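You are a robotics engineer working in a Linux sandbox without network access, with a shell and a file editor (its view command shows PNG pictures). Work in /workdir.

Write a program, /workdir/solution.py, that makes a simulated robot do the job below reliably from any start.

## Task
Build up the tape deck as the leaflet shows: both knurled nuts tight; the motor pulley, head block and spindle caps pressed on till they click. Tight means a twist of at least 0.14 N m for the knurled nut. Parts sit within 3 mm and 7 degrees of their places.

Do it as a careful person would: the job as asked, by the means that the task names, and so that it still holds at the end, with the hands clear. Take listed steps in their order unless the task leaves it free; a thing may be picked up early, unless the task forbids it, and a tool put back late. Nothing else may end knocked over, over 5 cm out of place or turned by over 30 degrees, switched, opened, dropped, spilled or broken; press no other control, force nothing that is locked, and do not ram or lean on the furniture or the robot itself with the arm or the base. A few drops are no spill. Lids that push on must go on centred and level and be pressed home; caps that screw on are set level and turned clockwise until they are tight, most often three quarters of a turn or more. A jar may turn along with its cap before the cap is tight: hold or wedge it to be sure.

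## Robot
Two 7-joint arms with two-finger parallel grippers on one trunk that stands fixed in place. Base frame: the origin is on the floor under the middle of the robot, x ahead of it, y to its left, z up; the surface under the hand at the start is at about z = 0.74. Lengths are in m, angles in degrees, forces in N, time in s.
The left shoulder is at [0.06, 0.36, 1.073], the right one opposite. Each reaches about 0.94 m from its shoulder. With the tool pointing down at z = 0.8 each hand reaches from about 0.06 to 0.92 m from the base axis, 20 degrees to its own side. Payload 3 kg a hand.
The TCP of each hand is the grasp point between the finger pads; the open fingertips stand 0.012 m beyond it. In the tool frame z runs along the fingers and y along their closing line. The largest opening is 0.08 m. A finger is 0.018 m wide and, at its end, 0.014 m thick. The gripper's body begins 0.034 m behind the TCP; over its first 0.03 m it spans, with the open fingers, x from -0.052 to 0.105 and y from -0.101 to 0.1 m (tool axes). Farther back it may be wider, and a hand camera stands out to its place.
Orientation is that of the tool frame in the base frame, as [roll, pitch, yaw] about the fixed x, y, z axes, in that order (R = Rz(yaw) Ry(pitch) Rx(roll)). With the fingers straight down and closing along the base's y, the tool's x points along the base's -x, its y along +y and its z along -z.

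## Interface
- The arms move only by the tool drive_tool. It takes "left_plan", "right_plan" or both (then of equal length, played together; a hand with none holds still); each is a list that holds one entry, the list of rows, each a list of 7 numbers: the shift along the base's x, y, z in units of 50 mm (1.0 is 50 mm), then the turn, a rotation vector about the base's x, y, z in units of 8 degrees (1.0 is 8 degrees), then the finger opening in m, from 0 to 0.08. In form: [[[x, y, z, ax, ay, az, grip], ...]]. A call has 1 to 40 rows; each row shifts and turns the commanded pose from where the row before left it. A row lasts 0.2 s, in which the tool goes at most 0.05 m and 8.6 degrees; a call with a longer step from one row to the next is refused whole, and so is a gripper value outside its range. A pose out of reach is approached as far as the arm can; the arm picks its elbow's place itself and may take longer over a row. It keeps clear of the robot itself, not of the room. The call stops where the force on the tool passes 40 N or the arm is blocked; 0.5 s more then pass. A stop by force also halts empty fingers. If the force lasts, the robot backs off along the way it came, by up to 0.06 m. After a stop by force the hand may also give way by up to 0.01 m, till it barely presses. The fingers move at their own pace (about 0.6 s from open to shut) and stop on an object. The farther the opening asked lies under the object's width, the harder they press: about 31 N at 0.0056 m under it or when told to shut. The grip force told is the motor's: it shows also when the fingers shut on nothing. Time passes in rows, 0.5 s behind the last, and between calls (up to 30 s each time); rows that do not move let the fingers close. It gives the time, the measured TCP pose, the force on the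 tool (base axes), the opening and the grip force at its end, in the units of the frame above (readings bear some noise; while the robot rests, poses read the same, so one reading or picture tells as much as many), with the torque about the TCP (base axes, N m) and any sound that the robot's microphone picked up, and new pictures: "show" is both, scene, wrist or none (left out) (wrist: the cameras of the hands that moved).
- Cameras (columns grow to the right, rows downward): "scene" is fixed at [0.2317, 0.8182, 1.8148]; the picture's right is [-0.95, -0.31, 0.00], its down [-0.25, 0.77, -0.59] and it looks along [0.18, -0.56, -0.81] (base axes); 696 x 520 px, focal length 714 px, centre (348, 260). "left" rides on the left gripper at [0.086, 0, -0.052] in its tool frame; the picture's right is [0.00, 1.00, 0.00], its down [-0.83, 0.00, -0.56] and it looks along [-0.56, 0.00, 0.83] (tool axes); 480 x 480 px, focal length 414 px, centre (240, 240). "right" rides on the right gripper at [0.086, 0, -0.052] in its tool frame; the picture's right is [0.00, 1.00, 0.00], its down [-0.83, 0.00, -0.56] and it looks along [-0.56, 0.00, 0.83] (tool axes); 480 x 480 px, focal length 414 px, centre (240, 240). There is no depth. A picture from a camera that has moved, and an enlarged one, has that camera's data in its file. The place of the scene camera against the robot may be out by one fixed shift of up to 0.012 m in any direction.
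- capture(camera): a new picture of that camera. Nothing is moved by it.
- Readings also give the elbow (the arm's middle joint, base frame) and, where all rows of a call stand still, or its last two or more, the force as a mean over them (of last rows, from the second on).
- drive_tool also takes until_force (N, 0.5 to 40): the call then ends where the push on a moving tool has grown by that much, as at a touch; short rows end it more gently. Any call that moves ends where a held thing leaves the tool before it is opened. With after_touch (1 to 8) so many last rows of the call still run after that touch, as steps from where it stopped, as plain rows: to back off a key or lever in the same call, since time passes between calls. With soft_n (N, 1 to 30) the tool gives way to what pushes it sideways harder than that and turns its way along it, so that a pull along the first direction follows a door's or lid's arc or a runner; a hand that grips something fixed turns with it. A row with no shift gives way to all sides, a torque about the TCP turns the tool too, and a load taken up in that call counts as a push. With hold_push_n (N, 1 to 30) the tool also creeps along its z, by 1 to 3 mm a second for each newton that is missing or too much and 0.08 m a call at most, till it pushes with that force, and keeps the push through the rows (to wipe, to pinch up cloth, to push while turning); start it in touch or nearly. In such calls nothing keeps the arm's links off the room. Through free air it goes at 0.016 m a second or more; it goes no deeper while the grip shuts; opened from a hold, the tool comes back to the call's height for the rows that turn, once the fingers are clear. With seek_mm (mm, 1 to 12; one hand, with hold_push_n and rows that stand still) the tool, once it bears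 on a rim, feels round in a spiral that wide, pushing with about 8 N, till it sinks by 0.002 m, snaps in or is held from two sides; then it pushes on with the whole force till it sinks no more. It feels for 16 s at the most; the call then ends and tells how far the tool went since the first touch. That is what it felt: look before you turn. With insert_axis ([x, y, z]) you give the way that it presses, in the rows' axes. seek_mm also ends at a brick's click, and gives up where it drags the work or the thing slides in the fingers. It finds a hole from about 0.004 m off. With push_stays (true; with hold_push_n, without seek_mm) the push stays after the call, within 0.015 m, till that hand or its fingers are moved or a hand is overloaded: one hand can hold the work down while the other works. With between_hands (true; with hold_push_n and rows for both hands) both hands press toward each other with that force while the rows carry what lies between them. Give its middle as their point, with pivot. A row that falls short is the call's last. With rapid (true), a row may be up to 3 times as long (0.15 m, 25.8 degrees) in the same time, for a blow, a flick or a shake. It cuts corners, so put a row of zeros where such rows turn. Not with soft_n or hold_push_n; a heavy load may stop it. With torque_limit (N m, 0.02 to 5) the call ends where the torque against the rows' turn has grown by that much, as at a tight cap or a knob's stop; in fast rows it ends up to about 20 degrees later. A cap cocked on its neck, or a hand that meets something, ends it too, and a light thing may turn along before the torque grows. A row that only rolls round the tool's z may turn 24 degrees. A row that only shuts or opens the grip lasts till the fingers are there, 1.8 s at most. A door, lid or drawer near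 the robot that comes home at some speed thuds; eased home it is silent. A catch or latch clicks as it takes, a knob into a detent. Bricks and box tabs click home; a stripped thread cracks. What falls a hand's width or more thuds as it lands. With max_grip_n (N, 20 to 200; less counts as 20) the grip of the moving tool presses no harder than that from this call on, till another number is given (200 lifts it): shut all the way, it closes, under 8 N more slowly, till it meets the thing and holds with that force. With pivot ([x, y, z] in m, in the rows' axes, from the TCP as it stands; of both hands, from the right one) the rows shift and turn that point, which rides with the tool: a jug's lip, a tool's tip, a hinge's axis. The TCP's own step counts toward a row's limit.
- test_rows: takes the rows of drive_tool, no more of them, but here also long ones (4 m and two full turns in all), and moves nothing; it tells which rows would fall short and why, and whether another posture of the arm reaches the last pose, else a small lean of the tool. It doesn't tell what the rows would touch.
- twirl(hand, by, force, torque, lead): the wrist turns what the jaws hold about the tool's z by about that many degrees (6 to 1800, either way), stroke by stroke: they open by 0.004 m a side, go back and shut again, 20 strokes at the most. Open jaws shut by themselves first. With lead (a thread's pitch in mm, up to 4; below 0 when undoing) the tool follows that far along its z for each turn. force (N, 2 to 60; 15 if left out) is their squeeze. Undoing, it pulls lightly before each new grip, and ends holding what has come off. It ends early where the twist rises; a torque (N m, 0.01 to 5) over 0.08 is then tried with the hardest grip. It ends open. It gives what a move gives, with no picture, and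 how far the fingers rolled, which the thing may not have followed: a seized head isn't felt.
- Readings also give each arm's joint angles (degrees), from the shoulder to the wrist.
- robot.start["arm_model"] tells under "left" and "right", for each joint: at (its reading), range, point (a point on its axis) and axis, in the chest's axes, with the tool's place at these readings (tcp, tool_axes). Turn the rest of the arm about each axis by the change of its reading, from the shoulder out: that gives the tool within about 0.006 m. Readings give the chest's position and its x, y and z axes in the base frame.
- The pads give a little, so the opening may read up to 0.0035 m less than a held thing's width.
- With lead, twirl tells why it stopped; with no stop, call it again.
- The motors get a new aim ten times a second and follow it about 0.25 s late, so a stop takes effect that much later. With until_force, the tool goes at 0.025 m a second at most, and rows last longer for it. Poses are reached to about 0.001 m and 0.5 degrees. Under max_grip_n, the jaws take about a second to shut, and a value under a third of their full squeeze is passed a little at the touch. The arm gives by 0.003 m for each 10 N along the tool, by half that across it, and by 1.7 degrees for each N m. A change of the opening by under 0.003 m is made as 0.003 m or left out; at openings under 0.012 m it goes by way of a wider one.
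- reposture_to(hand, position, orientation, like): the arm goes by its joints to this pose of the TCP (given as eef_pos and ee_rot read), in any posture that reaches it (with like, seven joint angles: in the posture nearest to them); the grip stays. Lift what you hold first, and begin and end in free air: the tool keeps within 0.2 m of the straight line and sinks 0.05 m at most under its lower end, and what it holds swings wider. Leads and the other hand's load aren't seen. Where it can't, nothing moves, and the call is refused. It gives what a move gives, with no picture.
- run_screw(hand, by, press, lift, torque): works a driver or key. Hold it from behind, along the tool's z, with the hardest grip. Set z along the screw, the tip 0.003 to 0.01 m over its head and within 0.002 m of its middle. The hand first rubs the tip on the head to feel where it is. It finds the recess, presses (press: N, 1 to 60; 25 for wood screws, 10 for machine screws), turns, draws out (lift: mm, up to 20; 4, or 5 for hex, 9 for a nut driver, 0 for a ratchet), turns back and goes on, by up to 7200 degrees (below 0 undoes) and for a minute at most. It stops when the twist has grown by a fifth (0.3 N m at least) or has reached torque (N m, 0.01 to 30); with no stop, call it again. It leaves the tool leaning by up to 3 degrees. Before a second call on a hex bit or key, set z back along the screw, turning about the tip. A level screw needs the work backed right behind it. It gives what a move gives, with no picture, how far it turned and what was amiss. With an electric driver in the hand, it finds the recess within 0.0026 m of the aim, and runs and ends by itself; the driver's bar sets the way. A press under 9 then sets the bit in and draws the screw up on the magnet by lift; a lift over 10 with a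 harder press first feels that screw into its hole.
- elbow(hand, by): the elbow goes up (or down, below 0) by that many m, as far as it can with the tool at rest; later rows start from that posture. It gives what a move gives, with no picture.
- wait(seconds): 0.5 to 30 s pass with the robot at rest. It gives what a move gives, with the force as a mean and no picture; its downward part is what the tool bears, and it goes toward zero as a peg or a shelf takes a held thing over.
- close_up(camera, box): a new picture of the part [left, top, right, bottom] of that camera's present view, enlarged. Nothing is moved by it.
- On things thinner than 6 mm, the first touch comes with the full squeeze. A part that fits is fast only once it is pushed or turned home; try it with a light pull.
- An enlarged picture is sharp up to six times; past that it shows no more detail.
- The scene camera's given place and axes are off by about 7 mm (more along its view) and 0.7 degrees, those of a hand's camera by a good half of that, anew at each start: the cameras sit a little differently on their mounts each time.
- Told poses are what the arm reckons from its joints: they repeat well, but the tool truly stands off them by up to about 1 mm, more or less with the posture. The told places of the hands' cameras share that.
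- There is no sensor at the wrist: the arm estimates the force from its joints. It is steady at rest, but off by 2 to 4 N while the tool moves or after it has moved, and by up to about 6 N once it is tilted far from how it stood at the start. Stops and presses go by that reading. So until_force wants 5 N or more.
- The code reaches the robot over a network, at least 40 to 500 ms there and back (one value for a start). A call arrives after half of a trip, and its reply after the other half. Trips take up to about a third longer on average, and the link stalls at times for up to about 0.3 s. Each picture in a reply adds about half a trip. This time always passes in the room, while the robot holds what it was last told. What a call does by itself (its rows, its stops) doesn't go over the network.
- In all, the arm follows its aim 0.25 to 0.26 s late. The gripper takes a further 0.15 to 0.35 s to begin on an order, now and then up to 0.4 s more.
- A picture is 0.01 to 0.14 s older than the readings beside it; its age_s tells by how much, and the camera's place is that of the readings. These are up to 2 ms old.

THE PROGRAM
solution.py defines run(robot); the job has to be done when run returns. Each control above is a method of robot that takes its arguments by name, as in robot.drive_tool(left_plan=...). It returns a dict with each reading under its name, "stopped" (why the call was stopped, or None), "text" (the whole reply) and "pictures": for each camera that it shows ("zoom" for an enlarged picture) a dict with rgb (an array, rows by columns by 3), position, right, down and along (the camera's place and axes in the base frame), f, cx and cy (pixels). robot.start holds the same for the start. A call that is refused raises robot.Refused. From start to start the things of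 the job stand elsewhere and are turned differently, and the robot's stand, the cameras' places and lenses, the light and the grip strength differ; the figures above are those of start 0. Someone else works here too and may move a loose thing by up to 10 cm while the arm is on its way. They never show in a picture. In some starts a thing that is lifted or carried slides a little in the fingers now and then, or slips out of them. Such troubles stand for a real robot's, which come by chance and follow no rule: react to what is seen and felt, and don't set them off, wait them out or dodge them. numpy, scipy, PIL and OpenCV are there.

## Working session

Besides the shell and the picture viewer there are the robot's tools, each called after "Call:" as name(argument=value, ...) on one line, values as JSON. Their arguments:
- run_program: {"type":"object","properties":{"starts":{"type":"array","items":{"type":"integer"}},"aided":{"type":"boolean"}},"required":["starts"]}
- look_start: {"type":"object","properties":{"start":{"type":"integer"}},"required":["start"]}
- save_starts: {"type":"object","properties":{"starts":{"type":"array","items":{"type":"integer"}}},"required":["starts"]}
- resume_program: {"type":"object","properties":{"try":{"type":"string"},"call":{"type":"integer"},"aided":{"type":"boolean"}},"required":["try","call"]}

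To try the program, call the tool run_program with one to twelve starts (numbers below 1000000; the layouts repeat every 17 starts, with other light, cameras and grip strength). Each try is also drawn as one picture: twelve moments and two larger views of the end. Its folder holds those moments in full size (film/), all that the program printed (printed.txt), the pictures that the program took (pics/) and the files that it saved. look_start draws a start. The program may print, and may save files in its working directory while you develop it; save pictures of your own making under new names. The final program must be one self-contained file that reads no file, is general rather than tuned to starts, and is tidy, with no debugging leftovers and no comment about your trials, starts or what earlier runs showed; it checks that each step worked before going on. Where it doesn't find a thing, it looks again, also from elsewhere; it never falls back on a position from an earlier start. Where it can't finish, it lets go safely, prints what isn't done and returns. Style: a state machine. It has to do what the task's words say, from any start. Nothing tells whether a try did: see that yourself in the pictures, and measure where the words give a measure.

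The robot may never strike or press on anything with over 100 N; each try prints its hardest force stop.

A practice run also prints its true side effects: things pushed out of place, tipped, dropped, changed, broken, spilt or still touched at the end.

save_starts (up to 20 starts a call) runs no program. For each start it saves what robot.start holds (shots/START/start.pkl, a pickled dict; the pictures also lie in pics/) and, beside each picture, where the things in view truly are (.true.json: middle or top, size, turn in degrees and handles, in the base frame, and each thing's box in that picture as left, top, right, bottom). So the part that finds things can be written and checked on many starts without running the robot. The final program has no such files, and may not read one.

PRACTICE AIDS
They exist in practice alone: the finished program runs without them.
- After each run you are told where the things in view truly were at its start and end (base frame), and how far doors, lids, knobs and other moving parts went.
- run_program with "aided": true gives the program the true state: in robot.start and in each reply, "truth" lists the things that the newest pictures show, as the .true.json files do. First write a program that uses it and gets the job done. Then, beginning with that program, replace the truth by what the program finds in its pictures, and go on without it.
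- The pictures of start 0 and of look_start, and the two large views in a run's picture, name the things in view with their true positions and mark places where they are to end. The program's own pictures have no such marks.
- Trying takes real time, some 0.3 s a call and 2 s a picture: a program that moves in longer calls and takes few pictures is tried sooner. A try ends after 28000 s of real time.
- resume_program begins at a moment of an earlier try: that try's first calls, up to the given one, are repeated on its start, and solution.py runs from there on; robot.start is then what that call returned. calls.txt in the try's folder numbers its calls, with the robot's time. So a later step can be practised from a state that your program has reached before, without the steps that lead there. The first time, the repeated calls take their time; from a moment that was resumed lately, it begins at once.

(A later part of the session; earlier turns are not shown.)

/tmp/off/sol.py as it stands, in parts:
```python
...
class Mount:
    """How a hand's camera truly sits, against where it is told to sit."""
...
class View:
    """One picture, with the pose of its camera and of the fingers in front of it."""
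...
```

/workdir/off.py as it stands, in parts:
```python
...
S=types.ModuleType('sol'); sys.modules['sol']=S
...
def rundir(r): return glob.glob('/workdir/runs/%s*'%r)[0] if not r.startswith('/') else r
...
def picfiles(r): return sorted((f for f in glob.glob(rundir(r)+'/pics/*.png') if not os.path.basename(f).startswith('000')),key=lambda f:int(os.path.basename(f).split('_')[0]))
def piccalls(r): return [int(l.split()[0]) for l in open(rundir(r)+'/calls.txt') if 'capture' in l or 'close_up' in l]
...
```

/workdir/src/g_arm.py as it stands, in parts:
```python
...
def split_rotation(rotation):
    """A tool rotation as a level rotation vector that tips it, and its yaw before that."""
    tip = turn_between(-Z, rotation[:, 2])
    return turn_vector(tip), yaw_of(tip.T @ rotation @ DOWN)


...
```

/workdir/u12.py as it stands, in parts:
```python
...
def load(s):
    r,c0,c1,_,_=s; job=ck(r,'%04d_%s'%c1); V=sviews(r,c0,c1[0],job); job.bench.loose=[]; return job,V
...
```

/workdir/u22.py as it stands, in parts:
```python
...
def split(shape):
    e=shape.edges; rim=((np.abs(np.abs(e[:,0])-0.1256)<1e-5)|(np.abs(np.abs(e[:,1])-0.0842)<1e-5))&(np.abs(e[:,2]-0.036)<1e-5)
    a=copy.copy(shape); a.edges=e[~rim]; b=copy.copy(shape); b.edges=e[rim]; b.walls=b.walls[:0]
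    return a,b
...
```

Call:
run_program(starts=[130,131,132,133,134,135,136,137,138,139])

```text
start 130: the program ran to its end; ended at 1428 s after 695 calls; force stops 0; side effects: none; picture: runs/036_start130/film.png
truly, at the start (base frame, m): tape deck middle [0.56, -0.02, 0.785], turned -90.0 degrees; brass flywheel middle [0.376, -0.225, 0.771], turned -80.0 degrees; idler wheel middle [0.432, -0.297, 0.76], turned -146.0 degrees; reel table middle [0.656, -0.348, 0.763], turned 117.0 degrees; guide roller middle [0.613, -0.353, 0.759], turned -131.0 degrees; reel table middle [0.637, -0.206, 0.763], turned -23.0 degrees; guide roller middle [0.583, -0.298, 0.759], turned -107.0 degrees; head plate middle [0.544, 0.266, 0.775], turned -2.0 degrees; pinch roller middle [0.619, 0.207, 0.759], turned -52.0 degrees; motor pulley middle [0.694, -0.283, 0.758], turned -100.0 degrees; spindle cap middle [0.456, -0.242, 0.758], turned 135.0 degrees; spindle cap middle [0.557, -0.33, 0.758], turned -86.0 degrees; head block middle [0.363, 0.204, 0.751], turned -72.0 degrees; knurled nut middle [0.398, 0.277, 0.757], turned -58.0 degrees; knurled nut middle [0.548, 0.197, 0.757], turned 136.0 degrees; putty tin middle [0.62, -0.525, 0.757], turned -100.0 degrees
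truly, at the end (base frame, m): tape deck middle [0.559, -0.02, 0.785], turned -90.0 degrees; brass flywheel middle [0.518, -0.042, 0.801], turned 50.0 degrees; idler wheel middle [0.565, -0.042, 0.79], turned -36.0 degrees; reel table middle [0.611, -0.104, 0.807], turned 158.0 degrees; guide roller middle [0.555, -0.133, 0.812], turned -118.0 degrees; reel table middle [0.611, 0.064, 0.807], turned 32.0 degrees; guide roller middle [0.556, 0.093, 0.812], turned -133.0 degrees; head plate middle [0.511, -0.019, 0.811], turned -91.0 degrees; pinch roller middle [0.503, -0.041, 0.812], turned -33.0 degrees; motor pulley middle [0.591, -0.042, 0.791], turned 175.0 degrees; spindle cap middle [0.611, 0.064, 0.828], turned -175.0 degrees; spindle cap middle [0.61, -0.104, 0.828], turned -75.0 degrees; head block middle [0.52, 0.013, 0.814], turned -90.0 degrees; knurled nut middle [0.51, -0.106, 0.81], turned -56.0 degrees; knurled nut middle [0.511, 0.066, 0.81], turned -151.0 degrees
The tape deck is built up.

start 131: the program ran to its end; ended at 1714 s after 1433 calls; force stops 0; side effects: td pulley on the floor; picture: runs/036_start131/film.png
truly, at the start (base frame, m): tape deck middle [0.642, 0.14, 0.785], turned -12.0 degrees; brass flywheel middle [0.479, -0.035, 0.771], turned -130.0 degrees; idler wheel middle [0.785, -0.202, 0.757], turned 31.0 degrees; reel table middle [0.647, -0.074, 0.763], turned 147.0 degrees; guide roller middle [0.523, -0.096, 0.759], turned 110.0 degrees; reel table middle [0.724, -0.068, 0.763], turned 4.0 degrees; guide roller middle [0.682, -0.165, 0.759], turned -92.0 degrees; head plate middle [0.64, 0.415, 0.775], turned 0.0 degrees; pinch roller middle [0.765, 0.322, 0.759], turned 2.0 degrees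; motor pulley middle [0.556, -0.186, 0.758], turned 160.0 degrees; spindle cap middle [0.641, -0.243, 0.747], turned -83.0 degrees; spindle cap middle [0.591, -0.237, 0.747], turned -175.0 degrees; head block middle [0.516, 0.286, 0.757], turned 89.0 degrees; knurled nut middle [0.612, 0.298, 0.757], turned -167.0 degrees; knurled nut middle [0.708, 0.493, 0.749], turned -3.0 degrees; wheel board middle [0.643, -0.108, 0.748], turned -90.0 degrees
truly, at the end (base frame, m): tape deck middle [0.642, 0.14, 0.785], turned -12.0 degrees; brass flywheel middle [0.479, -0.035, 0.771], turned -130.0 degrees; guide roller middle [0.523, -0.096, 0.759], turned 110.0 degrees; head plate middle [0.64, 0.415, 0.775], turned 0.0 degrees; pinch roller middle [0.765, 0.322, 0.759], turned 2.0 degrees; head block middle [0.516, 0.286, 0.757], turned 89.0 degrees; knurled nut middle [0.612, 0.298, 0.757], turned -167.0 degrees; knurled nut middle [0.708, 0.493, 0.749], turned -3.0 degrees
set_down: the part has slipped out of the fingers
inspect: the motor pulley is not where it was seen
inspect: the motor pulley is not where it was seen
choose: no motor pulley is in sight
inspect: the motor pulley is not where it was seen
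choose: no motor pulley is in sight
choose: no motor pulley is in sight
inspect: the motor pulley is not where it was seen
inspect: the motor pulley is not where it was seen
choose: no motor pulley is in sight
inspect: the motor pulley is not where it was seen
choose: no motor pulley is in sight
choose: no motor pulley is in sight
inspect: the motor pulley is not where it was seen
choose: no motor pulley is in sight
Not done: motor pulley, flywheel, idler wheel, head plate, knurled nut, knurled nut, pinch roller, head block, guide roller, guide roller, reel table, reel table, spindle cap, spindle cap

start 132: the program ran to its end; ended at 1332 s after 1327 calls; force stops 0; side effects: none; picture: runs/036_start132/film.png
truly, at the start (base frame, m): tape deck middle [0.661, 0.187, 0.785], turned -90.0 degrees; brass flywheel middle [0.581, -0.012, 0.773], turned -67.0 degrees; idler wheel middle [0.665, -0.04, 0.76], turned -5.0 degrees; reel table middle [0.492, -0.096, 0.763], turned -60.0 degrees; guide roller middle [0.635, -0.087, 0.759], turned 176.0 degrees; reel table middle [0.729, 0.009, 0.763], turned 131.0 degrees; guide roller middle [0.62, -0.156, 0.747], turned 95.0 degrees; head plate middle [0.618, 0.466, 0.775], turned 5.0 degrees; pinch roller middle [0.757, 0.374, 0.759], turned -73.0 degrees; motor pulley middle [0.568, -0.076, 0.758], turned -118.0 degrees; spindle cap middle [0.768, -0.112, 0.758], turned 110.0 degrees; spindle cap middle [0.77, -0.056, 0.758], turned 151.0 degrees; head block middle [0.641, 0.377, 0.76], turned -89.0 degrees; knurled nut middle [0.745, 0.416, 0.757], turned -49.0 degrees; knurled nut middle [0.573, 0.343, 0.757], turned -62.0 degrees; wheel board middle [0.616, -0.049, 0.748], turned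 -89.0 degrees
truly, at the end (base frame, m): tape deck middle [0.661, 0.187, 0.785], turned -90.0 degrees; brass flywheel middle [0.581, -0.012, 0.773], turned -67.0 degrees; idler wheel middle [0.665, -0.04, 0.76], turned -5.0 degrees; reel table middle [0.492, -0.096, 0.763], turned -60.0 degrees; guide roller middle [0.635, -0.087, 0.759], turned 176.0 degrees; reel table middle [0.729, 0.009, 0.763], turned 131.0 degrees; guide roller middle [0.62, -0.156, 0.747], turned 95.0 degrees; head plate middle [0.618, 0.466, 0.775], turned 5.0 degrees; pinch roller middle [0.757, 0.374, 0.759], turned -73.0 degrees; motor pulley middle [0.568, -0.076, 0.758], turned -118.0 degrees; spindle cap middle [0.768, -0.112, 0.758], turned 110.0 degrees; spindle cap middle [0.77, -0.056, 0.758], turned 151.0 degrees; head block middle [0.641, 0.377, 0.76], turned -89.0 degrees; knurled nut middle [0.745, 0.416, 0.757], turned -49.0 degrees; knurled nut middle [0.573, 0.343, 0.757], turned -62.0 degrees
choose: no motor pulley is in sight
survey: the pictures of the deck do not agree
survey: the boards are not in sight
survey: the pictures of the deck do not agree
survey: the pictures of the deck do not agree
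survey: the boards are not in sight
survey: the pictures of the deck do not agree
survey: the pictures of the deck do not agree
survey: the boards are not in sight
survey: the pictures of the deck do not agree
survey: the pictures of the deck do not agree
survey: the boards are not in sight
survey: the pictures of the deck do not agree
survey: the pictures of the deck do not agree
survey: the boards are not in sight
Not done: motor pulley, flywheel, idler wheel, head plate, knurled nut, knurled nut, pinch roller, head block, guide roller, guide roller, reel table, reel table, spindle cap, spindle cap

start 133: the program ran to its end; ended at 1436 s after 680 calls; force stops 0; side effects: none; picture: runs/036_start133/film.png
truly, at the start (base frame, m): tape deck middle [0.522, 0.081, 0.785], turned -92.0 degrees; brass flywheel middle [0.335, -0.188, 0.773], turned -109.0 degrees; idler wheel middle [0.419, -0.261, 0.758], turned 169.0 degrees; reel table middle [0.493, -0.095, 0.763], turned -111.0 degrees; guide roller middle [0.522, -0.148, 0.759], turned -70.0 degrees; reel table middle [0.385, -0.09, 0.763], turned -11.0 degrees; guide roller middle [0.637, -0.227, 0.759], turned 106.0 degrees; head plate middle [0.482, 0.361, 0.775], turned -2.0 degrees; pinch roller middle [0.604, 0.263, 0.759], turned 113.0 degrees; motor pulley middle [0.625, -0.089, 0.758], turned 169.0 degrees; spindle cap middle [0.525, -0.198, 0.758], turned -84.0 degrees; spindle cap middle [0.623, -0.156, 0.758], turned -77.0 degrees; head block middle [0.452, 0.273, 0.76], turned -173.0 degrees; knurled nut middle [0.396, 0.289, 0.757], turned 152.0 degrees; knurled nut middle [0.351, 0.25, 0.757], turned -154.0 degrees; wheel board middle [0.489, -0.166, 0.748],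 turned -88.0 degrees
truly, at the end (base frame, m): tape deck middle [0.521, 0.081, 0.785], turned -92.0 degrees; brass flywheel middle [0.481, 0.06, 0.801], turned -161.0 degrees; idler wheel middle [0.526, 0.059, 0.79], turned -91.0 degrees; reel table middle [0.575, 0.163, 0.807], turned -140.0 degrees; guide roller middle [0.522, 0.194, 0.812], turned -140.0 degrees; reel table middle [0.57, -0.004, 0.807], turned -54.0 degrees; guide roller middle [0.515, -0.032, 0.812], turned 67.0 degrees; head plate middle [0.473, 0.082, 0.811], turned -92.0 degrees; pinch roller middle [0.465, 0.06, 0.812], turned 171.0 degrees; motor pulley middle [0.553, 0.058, 0.791], turned 126.0 degrees; spindle cap middle [0.57, -0.004, 0.828], turned -66.0 degrees; spindle cap middle [0.575, 0.163, 0.828], turned -109.0 degrees; head block middle [0.483, 0.114, 0.814], turned -92.0 degrees; knurled nut middle [0.476, 0.168, 0.81], turned -17.0 degrees; knurled nut middle [0.47, -0.003, 0.81], turned 117.0 degrees
The tape deck is built up.

start 134: the program ran to its end; ended at 1530 s after 948 calls; force stops 0; side effects: none; picture: runs/036_start134/film.png
truly, at the start (base frame, m): tape deck middle [0.589, 0.05, 0.785], turned 9.0 degrees; brass flywheel middle [0.493, -0.141, 0.773], turned 28.0 degrees; idler wheel middle [0.485, -0.212, 0.76], turned -75.0 degrees; reel table middle [0.573, -0.182, 0.763], turned -89.0 degrees; guide roller middle [0.728, -0.139, 0.759], turned 111.0 degrees; reel table middle [0.645, -0.155, 0.763], turned 88.0 degrees; guide roller middle [0.459, -0.308, 0.759], turned 14.0 degrees; head plate middle [0.597, 0.312, 0.775], turned 2.0 degrees; pinch roller middle [0.709, 0.177, 0.75], turned -2.0 degrees; motor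 pulley middle [0.628, -0.275, 0.758], turned -106.0 degrees; spindle cap middle [0.549, -0.269, 0.758], turned -89.0 degrees; spindle cap middle [0.546, -0.306, 0.758], turned -66.0 degrees; head block middle [0.632, 0.194, 0.76], turned -112.0 degrees; knurled nut middle [0.579, 0.193, 0.757], turned -63.0 degrees; knurled nut middle [0.466, 0.253, 0.757], turned -161.0 degrees; wheel board middle [0.594, -0.223, 0.748], turned -89.0 degrees
truly, at the end (base frame, m): tape deck middle [0.588, 0.049, 0.785], turned 9.0 degrees; brass flywheel middle [0.616, 0.013, 0.801], turned -42.0 degrees; idler wheel middle [0.609, 0.059, 0.79], turned 164.0 degrees; reel table middle [0.497, 0.088, 0.807], turned -121.0 degrees; guide roller middle [0.477, 0.029, 0.812], turned -161.0 degrees; reel table middle [0.663, 0.114, 0.807], turned -178.0 degrees; guide roller middle [0.7, 0.064, 0.812], turned -83.0 degrees; head plate middle [0.596, 0.002, 0.811], turned 9.0 degrees; pinch roller middle [0.618, -0.003, 0.812], turned -162.0 degrees; motor pulley middle [0.605, 0.085, 0.791], turned -135.0 degrees; spindle cap middle [0.497, 0.088, 0.828], turned -92.0 degrees; spindle cap middle [0.663, 0.114, 0.828], turned -57.0 degrees; head block middle [0.563, 0.006, 0.814], turned 9.0 degrees; knurled nut middle [0.68, 0.015, 0.81], turned 45.0 degrees; knurled nut middle [0.51, -0.011, 0.81], turned -122.0 degrees
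pick: the part has slipped out of the fingers
pick: the knurled nut has moved
inspect: the knurled nut is not where it was seen
set_down: the part has slipped out of the fingers
The tape deck is built up.

start 135: the program ran to its end; ended at 1741 s after 1438 calls; force stops 0; side effects: td pulley is still touched; picture: runs/036_start135/film.png
truly, at the start (base frame, m): tape deck middle [0.466, -0.032, 0.785], turned -91.0 degrees; brass flywheel middle [0.3, -0.228, 0.773], turned -120.0 degrees; idler wheel middle [0.323, -0.362, 0.758], turned -154.0 degrees; reel table middle [0.463, -0.258, 0.763], turned 175.0 degrees; guide roller middle [0.559, -0.293, 0.759], turned 98.0 degrees; reel table middle [0.4, -0.361, 0.761], turned -177.0 degrees; guide roller middle [0.261, -0.301, 0.747], turned -99.0 degrees; head plate middle [0.431, 0.266, 0.775], turned 5.0 degrees; pinch roller middle [0.291, 0.218, 0.759], turned -79.0 degrees; motor pulley middle [0.56, -0.226, 0.758], turned 101.0 degrees; spindle cap middle [0.465, -0.348, 0.758], turned 19.0 degrees; spindle cap middle [0.636, -0.312, 0.747], turned -87.0 degrees; head block middle [0.47, 0.141, 0.758], turned -52.0 degrees; knurled nut middle [0.35, 0.204, 0.757], turned 125.0 degrees; knurled nut middle [0.56, 0.262, 0.757], turned -39.0 degrees; tape deck leaflet middle [0.721, 0.087, 0.873], turned -89.0 degrees
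truly, at the end (base frame, m): tape deck middle [0.466, -0.032, 0.785], turned -91.0 degrees; brass flywheel middle [0.3, -0.228, 0.773], turned -120.0 degrees; idler wheel middle [0.323, -0.362, 0.758], turned -154.0 degrees; reel table middle [0.463, -0.258, 0.763], turned 175.0 degrees; guide roller middle [0.559, -0.293, 0.759], turned 98.0 degrees; reel table middle [0.4, -0.361, 0.761], turned -177.0 degrees; guide roller middle [0.261, -0.301, 0.747], turned -99.0 degrees; head plate middle [0.431, 0.266, 0.775], turned 5.0 degrees; pinch roller middle [0.291, 0.218, 0.759], turned -79.0 degrees; motor pulley middle [-0.007, -0.111, 0.148], turned 107.0 degrees; spindle cap middle [0.465, -0.348, 0.758], turned 19.0 degrees; spindle cap middle [0.636, -0.312, 0.747], turned -87.0 degrees; head block middle [0.47, 0.141, 0.758], turned -52.0 degrees; knurled nut middle [0.35, 0.204, 0.757], turned 125.0 degrees; knurled nut middle [0.56, 0.262, 0.757], turned -39.0 degrees; putty tin middle [0.52, -0.525, 0.757], turned -100.0 degrees
pick: the part has slipped out of the fingers
set_down: the part has slipped out of the fingers
choose: no motor pulley is in sight
choose: no motor pulley is in sight
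choose: no motor pulley is in sight
choose: no motor pulley is in sight
choose: no motor pulley is in sight
choose: no motor pulley is in sight
choose: no motor pulley is in sight
choose: no motor pulley is in sight
choose: no motor pulley is in sight
choose: no motor pulley is in sight
choose: no motor pulley is in sight
choose: no motor pulley is in sight
choose: no motor pulley is in sight
Not done: motor pulley, flywheel, idler wheel, head plate, knurled nut, knurled nut, pinch roller, head block, guide roller, guide roller, reel table, reel table, spindle cap, spindle cap

start 136: the program ran to its end; ended at 2138 s after 1778 calls; force stops 0; side effects: td nut1 on the floor; picture: runs/036_start136/film.png
truly, at the start (base frame, m): tape deck middle [0.485, 0.085, 0.785], turned 157.0 degrees; brass flywheel middle [0.335, -0.131, 0.773], turned -35.0 degrees; reel table middle [0.44, -0.15, 0.763], turned -164.0 degrees; guide roller middle [0.625, -0.235, 0.759], turned 6.0 degrees; reel table middle [0.582, -0.148, 0.763], turned -113.0 degrees; guide roller middle [0.41, -0.092, 0.759], turned -70.0 degrees; head plate middle [0.486, 0.369, 0.775], turned -2.0 degrees; pinch roller middle [0.624, 0.249, 0.759], turned -43.0 degrees; motor pulley middle [0.596, -0.089, 0.758], turned -36.0 degrees; spindle cap middle [0.511, -0.173, 0.758], turned -157.0 degrees; head block middle [0.491, 0.32, 0.76], turned 171.0 degrees; knurled nut middle [0.553, 0.25, 0.757], turned 72.0 degrees; knurled nut middle [0.469, 0.417, 0.757], turned 3.0 degrees; wheel board middle [0.477, -0.166, 0.748], turned -91.0 degrees; deck parts board middle [0.484, 0.334, 0.751], turned -92.0 degrees; tape deck leaflet middle [0.817, 0.05, 0.873], turned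 -106.0 degrees
truly, at the end (base frame, m): tape deck middle [0.485, 0.085, 0.785], turned 157.0 degrees; brass flywheel middle [0.48, 0.13, 0.801], turned 15.0 degrees; idler wheel middle [0.462, 0.088, 0.79], turned 41.0 degrees; reel table middle [0.44, -0.15, 0.763], turned -164.0 degrees; guide roller middle [0.625, -0.235, 0.759], turned 6.0 degrees; reel table middle [0.582, -0.148, 0.763], turned -113.0 degrees; guide roller middle [0.41, -0.092, 0.759], turned -70.0 degrees; head plate middle [0.504, 0.129, 0.811], turned 157.0 degrees; pinch roller middle [0.624, 0.249, 0.759], turned -43.0 degrees; motor pulley middle [0.452, 0.064, 0.791], turned -163.0 degrees; spindle cap middle [0.408, -0.293, 0.747], turned 2.0 degrees; spindle cap middle [0.511, -0.173, 0.758], turned -157.0 degrees; head block middle [0.491, 0.32, 0.76], turned 171.0 degrees; knurled nut middle [0.583, 0.095, 0.81], turned -177.0 degrees
pick: the fingers met something beside the head plate
pick: the fingers met something beside the head plate
pick: the fingers met something beside the head plate
pick: the fingers met something beside the head plate
pick: the fingers met something beside the head plate
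inspect: the knurled nut is not where it was seen
inspect: the knurled nut is not where it was seen
inspect: the knurled nut is not where it was seen
inspect: the knurled nut is not where it was seen
inspect: the knurled nut is not where it was seen
inspect: the knurled nut is not where it was seen
inspect: the knurled nut is not where it was seen
inspect: the knurled nut is not where it was seen
inspect: the knurled nut is not where it was seen
inspect: the knurled nut is not where it was seen
inspect: the knurled nut is not where it was seen
inspect: the knurled nut is not where it was seen
inspect: the knurled nut is not where it was seen
inspect: the knurled nut is not where it was seen
inspect: the knurled nut is not where it was seen
Not done: knurled nut, pinch roller, head block, guide roller, guide roller, reel table, reel table, spindle cap, spindle cap

start 137: the program ran to its end; ended at 1744 s after 931 calls; force stops 0; side effects: none; picture: runs/036_start137/film.png
truly, at the start (base frame, m): tape deck middle [0.48, 0.136, 0.785], turned 176.0 degrees; brass flywheel middle [0.351, -0.039, 0.773], turned 63.0 degrees; idler wheel middle [0.373, -0.133, 0.76], turned -140.0 degrees; reel table middle [0.475, -0.061, 0.763], turned -89.0 degrees; guide roller middle [0.63, -0.151, 0.759], turned 71.0 degrees; reel table middle [0.611, -0.034, 0.763], turned -172.0 degrees; guide roller middle [0.653, -0.204, 0.747], turned -171.0 degrees; head plate middle [0.49, 0.415, 0.775], turned 0.0 degrees; pinch roller middle [0.626, 0.347, 0.759], turned 70.0 degrees; motor pulley middle [0.457, -0.117, 0.758], turned 96.0 degrees; spindle cap middle [0.491, -0.134, 0.758], turned -94.0 degrees; spindle cap middle [0.538, -0.137, 0.758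], turned -117.0 degrees; head block middle [0.643, 0.287, 0.758], turned -96.0 degrees; knurled nut middle [0.37, 0.321, 0.757], turned 75.0 degrees; knurled nut middle [0.322, 0.387, 0.749], turned -94.0 degrees; wheel board middle [0.495, -0.103, 0.748], turned -89.0 degrees
truly, at the end (base frame, m): tape deck middle [0.48, 0.136, 0.785], turned 176.0 degrees; brass flywheel middle [0.461, 0.177, 0.801], turned 130.0 degrees; idler wheel middle [0.457, 0.131, 0.79], turned -173.0 degrees; reel table middle [0.392, 0.089, 0.807], turned -142.0 degrees; guide roller middle [0.593, 0.131, 0.812], turned 39.0 degrees; reel table middle [0.56, 0.078, 0.807], turned 110.0 degrees; guide roller middle [0.367, 0.147, 0.812], turned -67.0 degrees; head plate middle [0.484, 0.183, 0.811], turned 176.0 degrees; pinch roller middle [0.462, 0.193, 0.812], turned 6.0 degrees; motor pulley middle [0.456, 0.105, 0.791], turned 8.0 degrees; spindle cap middle [0.392, 0.09, 0.828], turned 151.0 degrees; spindle cap middle [0.56, 0.078, 0.828], turned -60.0 degrees; head block middle [0.515, 0.172, 0.814], turned 176.0 degrees; knurled nut middle [0.569, 0.178, 0.81], turned -146.0 degrees; knurled nut middle [0.397, 0.189, 0.81], turned 20.0 degrees
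pick: the right arm finds no way
pick: the right arm finds no way
pick: the knurled nut has moved
inspect: the knurled nut is not where it was seen
The tape deck is built up.

start 138: the program ran to its end; ended at 1528 s after 740 calls; force stops 0; side effects: none; picture: runs/036_start138/film.png
truly, at the start (base frame, m): tape deck middle [0.563, 0.129, 0.785], turned 94.0 degrees; brass flywheel middle [0.489, -0.057, 0.773], turned -29.0 degrees; idler wheel middle [0.519, -0.129, 0.76], turned 98.0 degrees; reel table middle [0.62, -0.078, 0.763], turned -90.0 degrees; guide roller middle [0.617, -0.183, 0.759], turned -157.0 degrees; reel table middle [0.714, -0.114, 0.763], turned 4.0 degrees; guide roller middle [0.727, -0.201, 0.759], turned -4.0 degrees; head plate middle [0.64, 0.415, 0.775], turned 0.0 degrees; pinch roller middle [0.516, 0.357, 0.759], turned -48.0 degrees; motor pulley middle [0.75, -0.054, 0.758], turned 14.0 degrees; spindle cap middle [0.653, -0.193, 0.758], turned -135.0 degrees; spindle cap middle [0.544, -0.203, 0.758], turned 39.0 degrees; head block middle [0.693, 0.302, 0.76], turned 78.0 degrees; knurled nut middle [0.828, 0.424, 0.747], turned -146.0 degrees; knurled nut middle [0.456, 0.309, 0.747], turned -152.0 degrees; deck parts board middle [0.64, 0.38, 0.751], turned -90.0 degrees
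truly, at the end (base frame, m): tape deck middle [0.563, 0.129, 0.785], turned 94.0 degrees; brass flywheel middle [0.601, 0.153, 0.801], turned 24.0 degrees; idler wheel middle [0.555, 0.151, 0.79], turned 118.0 degrees; reel table middle [0.516, 0.041, 0.807], turned -136.0 degrees; guide roller middle [0.573, 0.016, 0.812], turned -98.0 degrees; reel table middle [0.505, 0.21, 0.807], turned -2.0 degrees; guide roller middle [0.558, 0.242, 0.812], turned -41.0 degrees; head plate middle [0.611, 0.133, 0.811], turned 94.0 degrees; pinch roller middle [0.617, 0.155, 0.812], turned -134.0 degrees; motor pulley middle [0.529, 0.149, 0.791], turned 4.0 degrees; spindle cap middle [0.505, 0.209, 0.828], turned -140.0 degrees; spindle cap middle [0.516, 0.042, 0.828], turned -96.0 degrees; head block middle [0.604, 0.1, 0.814], turned 94.0 degrees; knurled nut middle [0.605, 0.218, 0.81], turned -86.0 degrees; knurled nut middle [0.616, 0.046, 0.81], turned -178.0 degrees
The tape deck is built up.

start 139: the program ran to its end; ended at 1690 s after 1018 calls; force stops 0; side effects: none; picture: runs/036_start139/film.png
truly, at the start (base frame, m): tape deck middle [0.632, -0.015, 0.785], turned -24.0 degrees; brass flywheel middle [0.51, -0.247, 0.773], turned 39.0 degrees; idler wheel middle [0.539, -0.317, 0.76], turned -92.0 degrees; reel table middle [0.6, -0.198, 0.763], turned -92.0 degrees; guide roller middle [0.705, -0.17, 0.747], turned 89.0 degrees; reel table middle [0.717, -0.236, 0.763], turned -92.0 degrees; guide roller middle [0.765, -0.29, 0.759], turned -83.0 degrees; head plate middle [0.632, 0.261, 0.775], turned -4.0 degrees; pinch roller middle [0.727, 0.205, 0.759], turned -151.0 degrees; motor pulley middle [0.699, -0.292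, 0.758], turned 163.0 degrees; spindle cap middle [0.72, -0.426, 0.747], turned 119.0 degrees; spindle cap middle [0.62, -0.335, 0.758], turned -137.0 degrees; head block middle [0.521, 0.125, 0.751], turned -155.0 degrees; knurled nut middle [0.488, 0.26, 0.757], turned 58.0 degrees; knurled nut middle [0.666, 0.155, 0.757], turned -44.0 degrees; deck parts board middle [0.63, 0.226, 0.751], turned -94.0 degrees
truly, at the end (base frame, m): tape deck middle [0.631, -0.016, 0.785], turned -24.0 degrees; brass flywheel middle [0.635, -0.061, 0.801], turned -25.0 degrees; idler wheel middle [0.653, -0.019, 0.79], turned -117.0 degrees; reel table middle [0.576, 0.066, 0.807], turned -180.0 degrees; guide roller middle [0.527, 0.028, 0.812], turned -152.0 degrees; reel table middle [0.728, -0.003, 0.807], turned -50.0 degrees; guide roller middle [0.733, -0.065, 0.812], turned -152.0 degrees; head plate middle [0.611, -0.059, 0.811], turned -25.0 degrees; pinch roller middle [0.628, -0.076, 0.812], turned -175.0 degrees; motor pulley middle [0.664, 0.005, 0.791], turned 45.0 degrees; spindle cap middle [0.729, -0.003, 0.828], turned 105.0 degrees; spindle cap middle [0.576, 0.066, 0.828], turned 93.0 degrees; head block middle [0.585, -0.038, 0.814], turned -25.0 degrees; knurled nut middle [0.689, -0.095, 0.81], turned 144.0 degrees; knurled nut middle [0.533, -0.024, 0.81], turned 19.0 degrees
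pick: the part has slipped out of the fingers
set_down: the part has slipped out of the fingers
fit: the part has slipped out of the fingers
The tape deck is built up.
```

```bash
cd /workdir; cat u15.py; cat u20.py; ls runs/036_start131 runs/036_start131/film; sed -n 1,5p runs/036_start131/calls.txt
```

```text
from off import *
MM,DEG,X,Y,Z=S.MM,S.DEG,S.X,S.Y,S.Z
def events(r,pat):
    "checkpoint (call,state) of the states whose log has this pattern"
    out=[]; st=None
    for l in open(rundir(r)+'/log.txt'):
        if l[0].isupper() and ' t=' in l: st=l.split()[0]; line=l.strip()
        elif l.startswith('    call'): call=int(l.split()[1])
        elif pat in l: out.append((call,st,l.strip()[:110]))
    return out
def explain(job):
    p=job.part; pl=job.planner(); near=job.bench.space(without=p,near=p.middle)
    print(p.kind.name,p.middle,int(p.tilt/DEG),'in deck',S.apply(S.invert(job.bench.deck),p.middle)*1e3,'near',[(q.kind.name,np.round((q.middle-p.middle)*1e3),q.spare) for q in job.bench.loose if q is not p and np.linalg.norm(q.middle-p.middle)<0.09])
    for inl,sk in ((True,0),(False,0),(False,20),(False,-20)):
        g=S.find_grasps(p,near,inl,sk*DEG); best=[h for a in job.arms for h in pl.best_for(a,g,10)]
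        print('  in_line',inl,sk,len(g),'reachable',len(best),'sequel',sum(bool((pl.fit if inl else pl.rest)(h)) for h in best))
if __name__=='__main__':
  for s in (85,91,99):
    r='028_start%d'%s; last=None
    for call,st,l in events(r,'no hand'):
        if l!=last: print(s,call,st,l); explain(ck(r,'%04d_%s'%(call,st)))
        last=l
from u15 import *
np.set_printoptions(precision=2,suppress=True)
def replay(r):
    job=types.SimpleNamespace(arms=[types.SimpleNamespace(mount=S.Mount()) for _ in range(2)])
    names={int(l.split()[0]):l.split()[3] for l in open(rundir(r)+'/calls.txt') if l[0].isdigit()}
    views=sviews(r,0,130,job); b=S.Bench(); b.find_deck(views[:8]); b.calibrate(views,[a.mount for a in job.arms])
    return job,b,views
if __name__=='__main__':
    r='031_start121'; job,b,views=replay(r); print(len(views))
    b.build_up(S.SEATS[:1]); seat=S.SEATS[1]; ims=[]
    for c in (195,208,221,234):
        arm=job.arms['right' in os.path.basename(picfile(r,c))]
        v=view(r,c,arm,0.02); z=view(r,c+1,arm,0.02)
        exp=b.seat_pose(seat); deck=b.deck_in(v,[(seat.kind.shape,exp)]); exp=deck@S.invert(b.deck)@exp
        for first in (4,2,0):
            seen=S.examine(seat.kind,exp,[z],[(b.assembly,deck)],np.r_[0.3*MM,0.3*MM,3*MM,2*DEG,2*DEG,DEG],(8,5,3.5,2.5,1.5,1,0.7,0.5)[first:],0.08*MM)
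            print(c,first,'%.2f'%seen.support,S.twist_between(exp,seen.pose)[:3]*1e3,S.tilt_of(seen.pose)/DEG)
        ims+=[overlay(v,[(b.assembly,deck)]),overlay(z,[(seat.kind.shape,exp)]),overlay(z,[(seat.kind.shape,seen.pose)])]
    mont(ims[:6],'/tmp/m.png',3,480)
runs/036_start131:
calls.txt
film
film.png
pics
printed.txt
solution.py

runs/036_start131/film:
00_0s.png
01_33s.png
02_72s.png
03_156s.png
04_218s.png
05_323s.png
06_508s.png
07_730s.png
08_983s.png
09_1233s.png
10_1490s.png
11_1714s.png
1 0.2 s test_rows
2 3.6 s drive_tool
3 5.4 s reposture_to
4 5.6 s test_rows
5 7.8 s drive_tool
```

View /workdir/runs/036_start131/film.png

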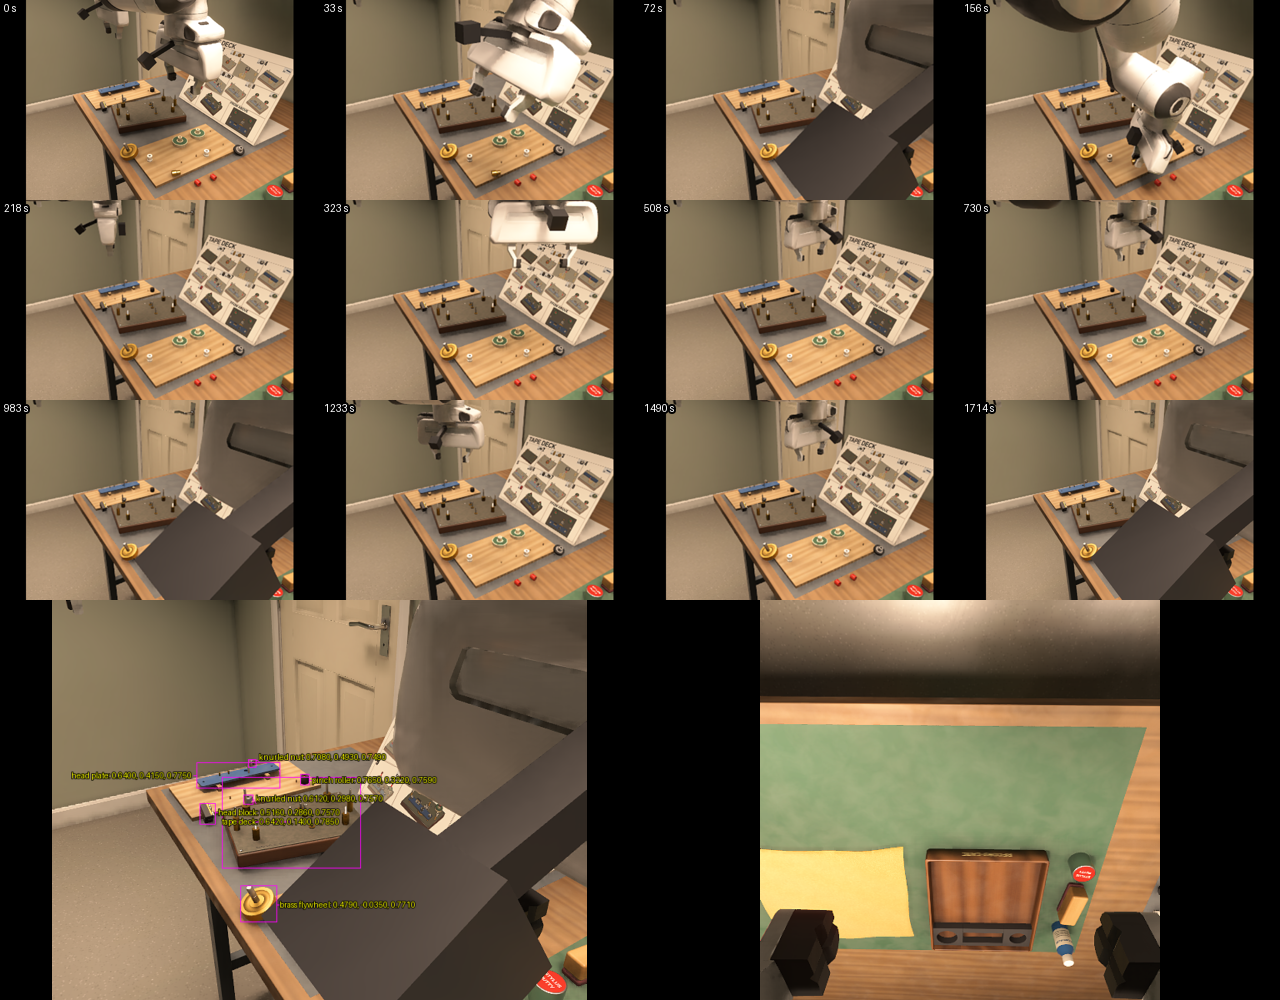

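```bash
cd /workdir && awk '$2>110 && $2<200 && $4!="close_up"' runs/036_start131/calls.txt | tr '\n' ';' | cut -c1-2500; echo; ls runs/036_start131/pics | sed -n 1,400p | tr '\n' ' ' | cut -c1-600; echo; python - <<'EOF'
from off import *
r='036_start131'
names={int(l.split()[0]):(float(l.split()[1]),l.split()[3]) for l in open(rundir(r)+'/calls.txt') if l[0].isdigit()}
for c,f in zip(piccalls(r),picfiles(r)):
    if 115<names[c][0]<200:
        d=json.load(open(f[:-4]+'.json')); v=S.View({**d,'rgb':np.zeros((2,2,3),np.uint8)},S.Mount(),0.08); t=v.tool
        print(c,names[c],os.path.basename(f),t[:3,3].round(3),'lean %.0f'%np.degrees(np.arcsin(t[2,0])),'yaw %.0f'%np.degrees(S.split_rotation(t[:3,:3])[1]))
EOF
```

```text
111 121.3 s test_rows;112 125.3 s drive_tool;113 127.5 s reposture_to;114 127.9 s test_rows;115 131.6 s drive_tool;116 133.4 s reposture_to;118 134.1 s test_rows;119 137.7 s drive_tool;121 143.3 s test_rows;122 146.8 s drive_tool;124 148.3 s drive_tool;125 152.0 s drive_tool;127 154.0 s drive_tool;128 156.0 s drive_tool;129 156.8 s test_rows;130 163.5 s drive_tool;131 165.0 s drive_tool;132 165.3 s test_rows;133 168.8 s drive_tool;134 169.2 s test_rows;135 171.3 s drive_tool;136 172.9 s reposture_to;137 173.2 s capture;142 175.1 s test_rows;143 177.1 s drive_tool;144 177.3 s capture;149 179.2 s test_rows;150 182.3 s drive_tool;151 182.5 s capture;156 184.4 s test_rows;157 187.1 s drive_tool;158 187.4 s capture;163 189.5 s test_rows;164 192.8 s drive_tool;165 194.5 s reposture_to;166 194.8 s test_rows;167 197.3 s drive_tool;168 199.2 s reposture_to;169 199.5 s capture;

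000_left.json 000_left.png 000_right.json 000_right.png 000_scene.json 000_scene.png 007_left.json 007_left.png 008_zoom.json 008_zoom.png 009_zoom.json 009_zoom.png 010_zoom.json 010_zoom.png 011_zoom.json 011_zoom.png 015_left.json 015_left.png 016_zoom.json 016_zoom.png 017_zoom.json 017_zoom.png 018_zoom.json 018_zoom.png 019_zoom.json 019_zoom.png 022_left.json 022_left.png 023_zoom.json 023_zoom.png 024_zoom.json 024_zoom.png 026_zoom.json 026_zoom.png 027_zoom.json 027_zoom.png 030_left.json 030_left.png 031_zoom.json 031_zoom.png 032_zoom.json 032_zoom.png 033_zoom.json 033_zoom.png 03

117 (133.7, 'close_up') 134_zoom.png [ 0.555 -0.186  0.889] lean 0 yaw -11
120 (137.9, 'close_up') 138_zoom.png [ 0.555 -0.188  0.889] lean 0 yaw 79
123 (147.1, 'close_up') 142_zoom.png [ 0.56  -0.188  0.807] lean -25 yaw 160
126 (152.4, 'close_up') 145_zoom.png [ 0.558 -0.188  0.768] lean -25 yaw 160
137 (173.2, 'capture') 158_left.png [0.441 0.38  1.081] lean 34 yaw -0
138 (173.5, 'close_up') 159_zoom.png [0.441 0.38  1.081] lean 34 yaw -0
139 (173.9, 'close_up') 160_zoom.png [0.441 0.38  1.081] lean 34 yaw -0
140 (174.3, 'close_up') 162_zoom.png [0.441 0.38  1.081] lean 34 yaw -0
141 (174.7, 'close_up') 163_zoom.png [0.441 0.38  1.081] lean 34 yaw -0
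144 (177.3, 'capture') 166_left.png [0.627 0.38  1.096] lean 17 yaw -0
145 (177.7, 'close_up') 167_zoom.png [0.627 0.38  1.096] lean 17 yaw -0
146 (178.0, 'close_up') 168_zoom.png [0.627 0.38  1.096] lean 17 yaw -0
147 (178.4, 'close_up') 169_zoom.png [0.627 0.38  1.096] lean 17 yaw -0
148 (178.8, 'close_up') 170_zoom.png [0.627 0.38  1.096] lean 17 yaw -0
151 (182.5, 'capture') 173_left.png [0.628 0.14  1.096] lean 17 yaw -0
152 (182.9, 'close_up') 174_zoom.png [0.628 0.14  1.096] lean 17 yaw -0
153 (183.2, 'close_up') 175_zoom.png [0.628 0.14  1.096] lean 17 yaw -0
154 (183.6, 'close_up') 177_zoom.png [0.628 0.14  1.096] lean 17 yaw -0
155 (184.0, 'close_up') 178_zoom.png [0.628 0.14  1.096] lean 17 yaw -0
158 (187.4, 'capture') 181_left.png [0.442 0.14  1.08 ] lean 34 yaw 0
159 (187.7, 'close_up') 182_zoom.png [0.442 0.14  1.08 ] lean 34 yaw 0
160 (188.1, 'close_up') 183_zoom.png [0.442 0.14  1.08 ] lean 34 yaw 0
161 (188.6, 'close_up') 184_zoom.png [0.442 0.14  1.08 ] lean 34 yaw 0
162 (189.0, 'close_up') 185_zoom.png [0.442 0.14  1.08 ] lean 34 yaw 0
169 (199.5, 'capture') 193_right.png [ 0.44  -0.329  1.08 ] lean 34 yaw 0
170 (199.9, 'close_up') 194_zoom.png [ 0.44  -0.329  1.08 ] lean 34 yaw 0
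```

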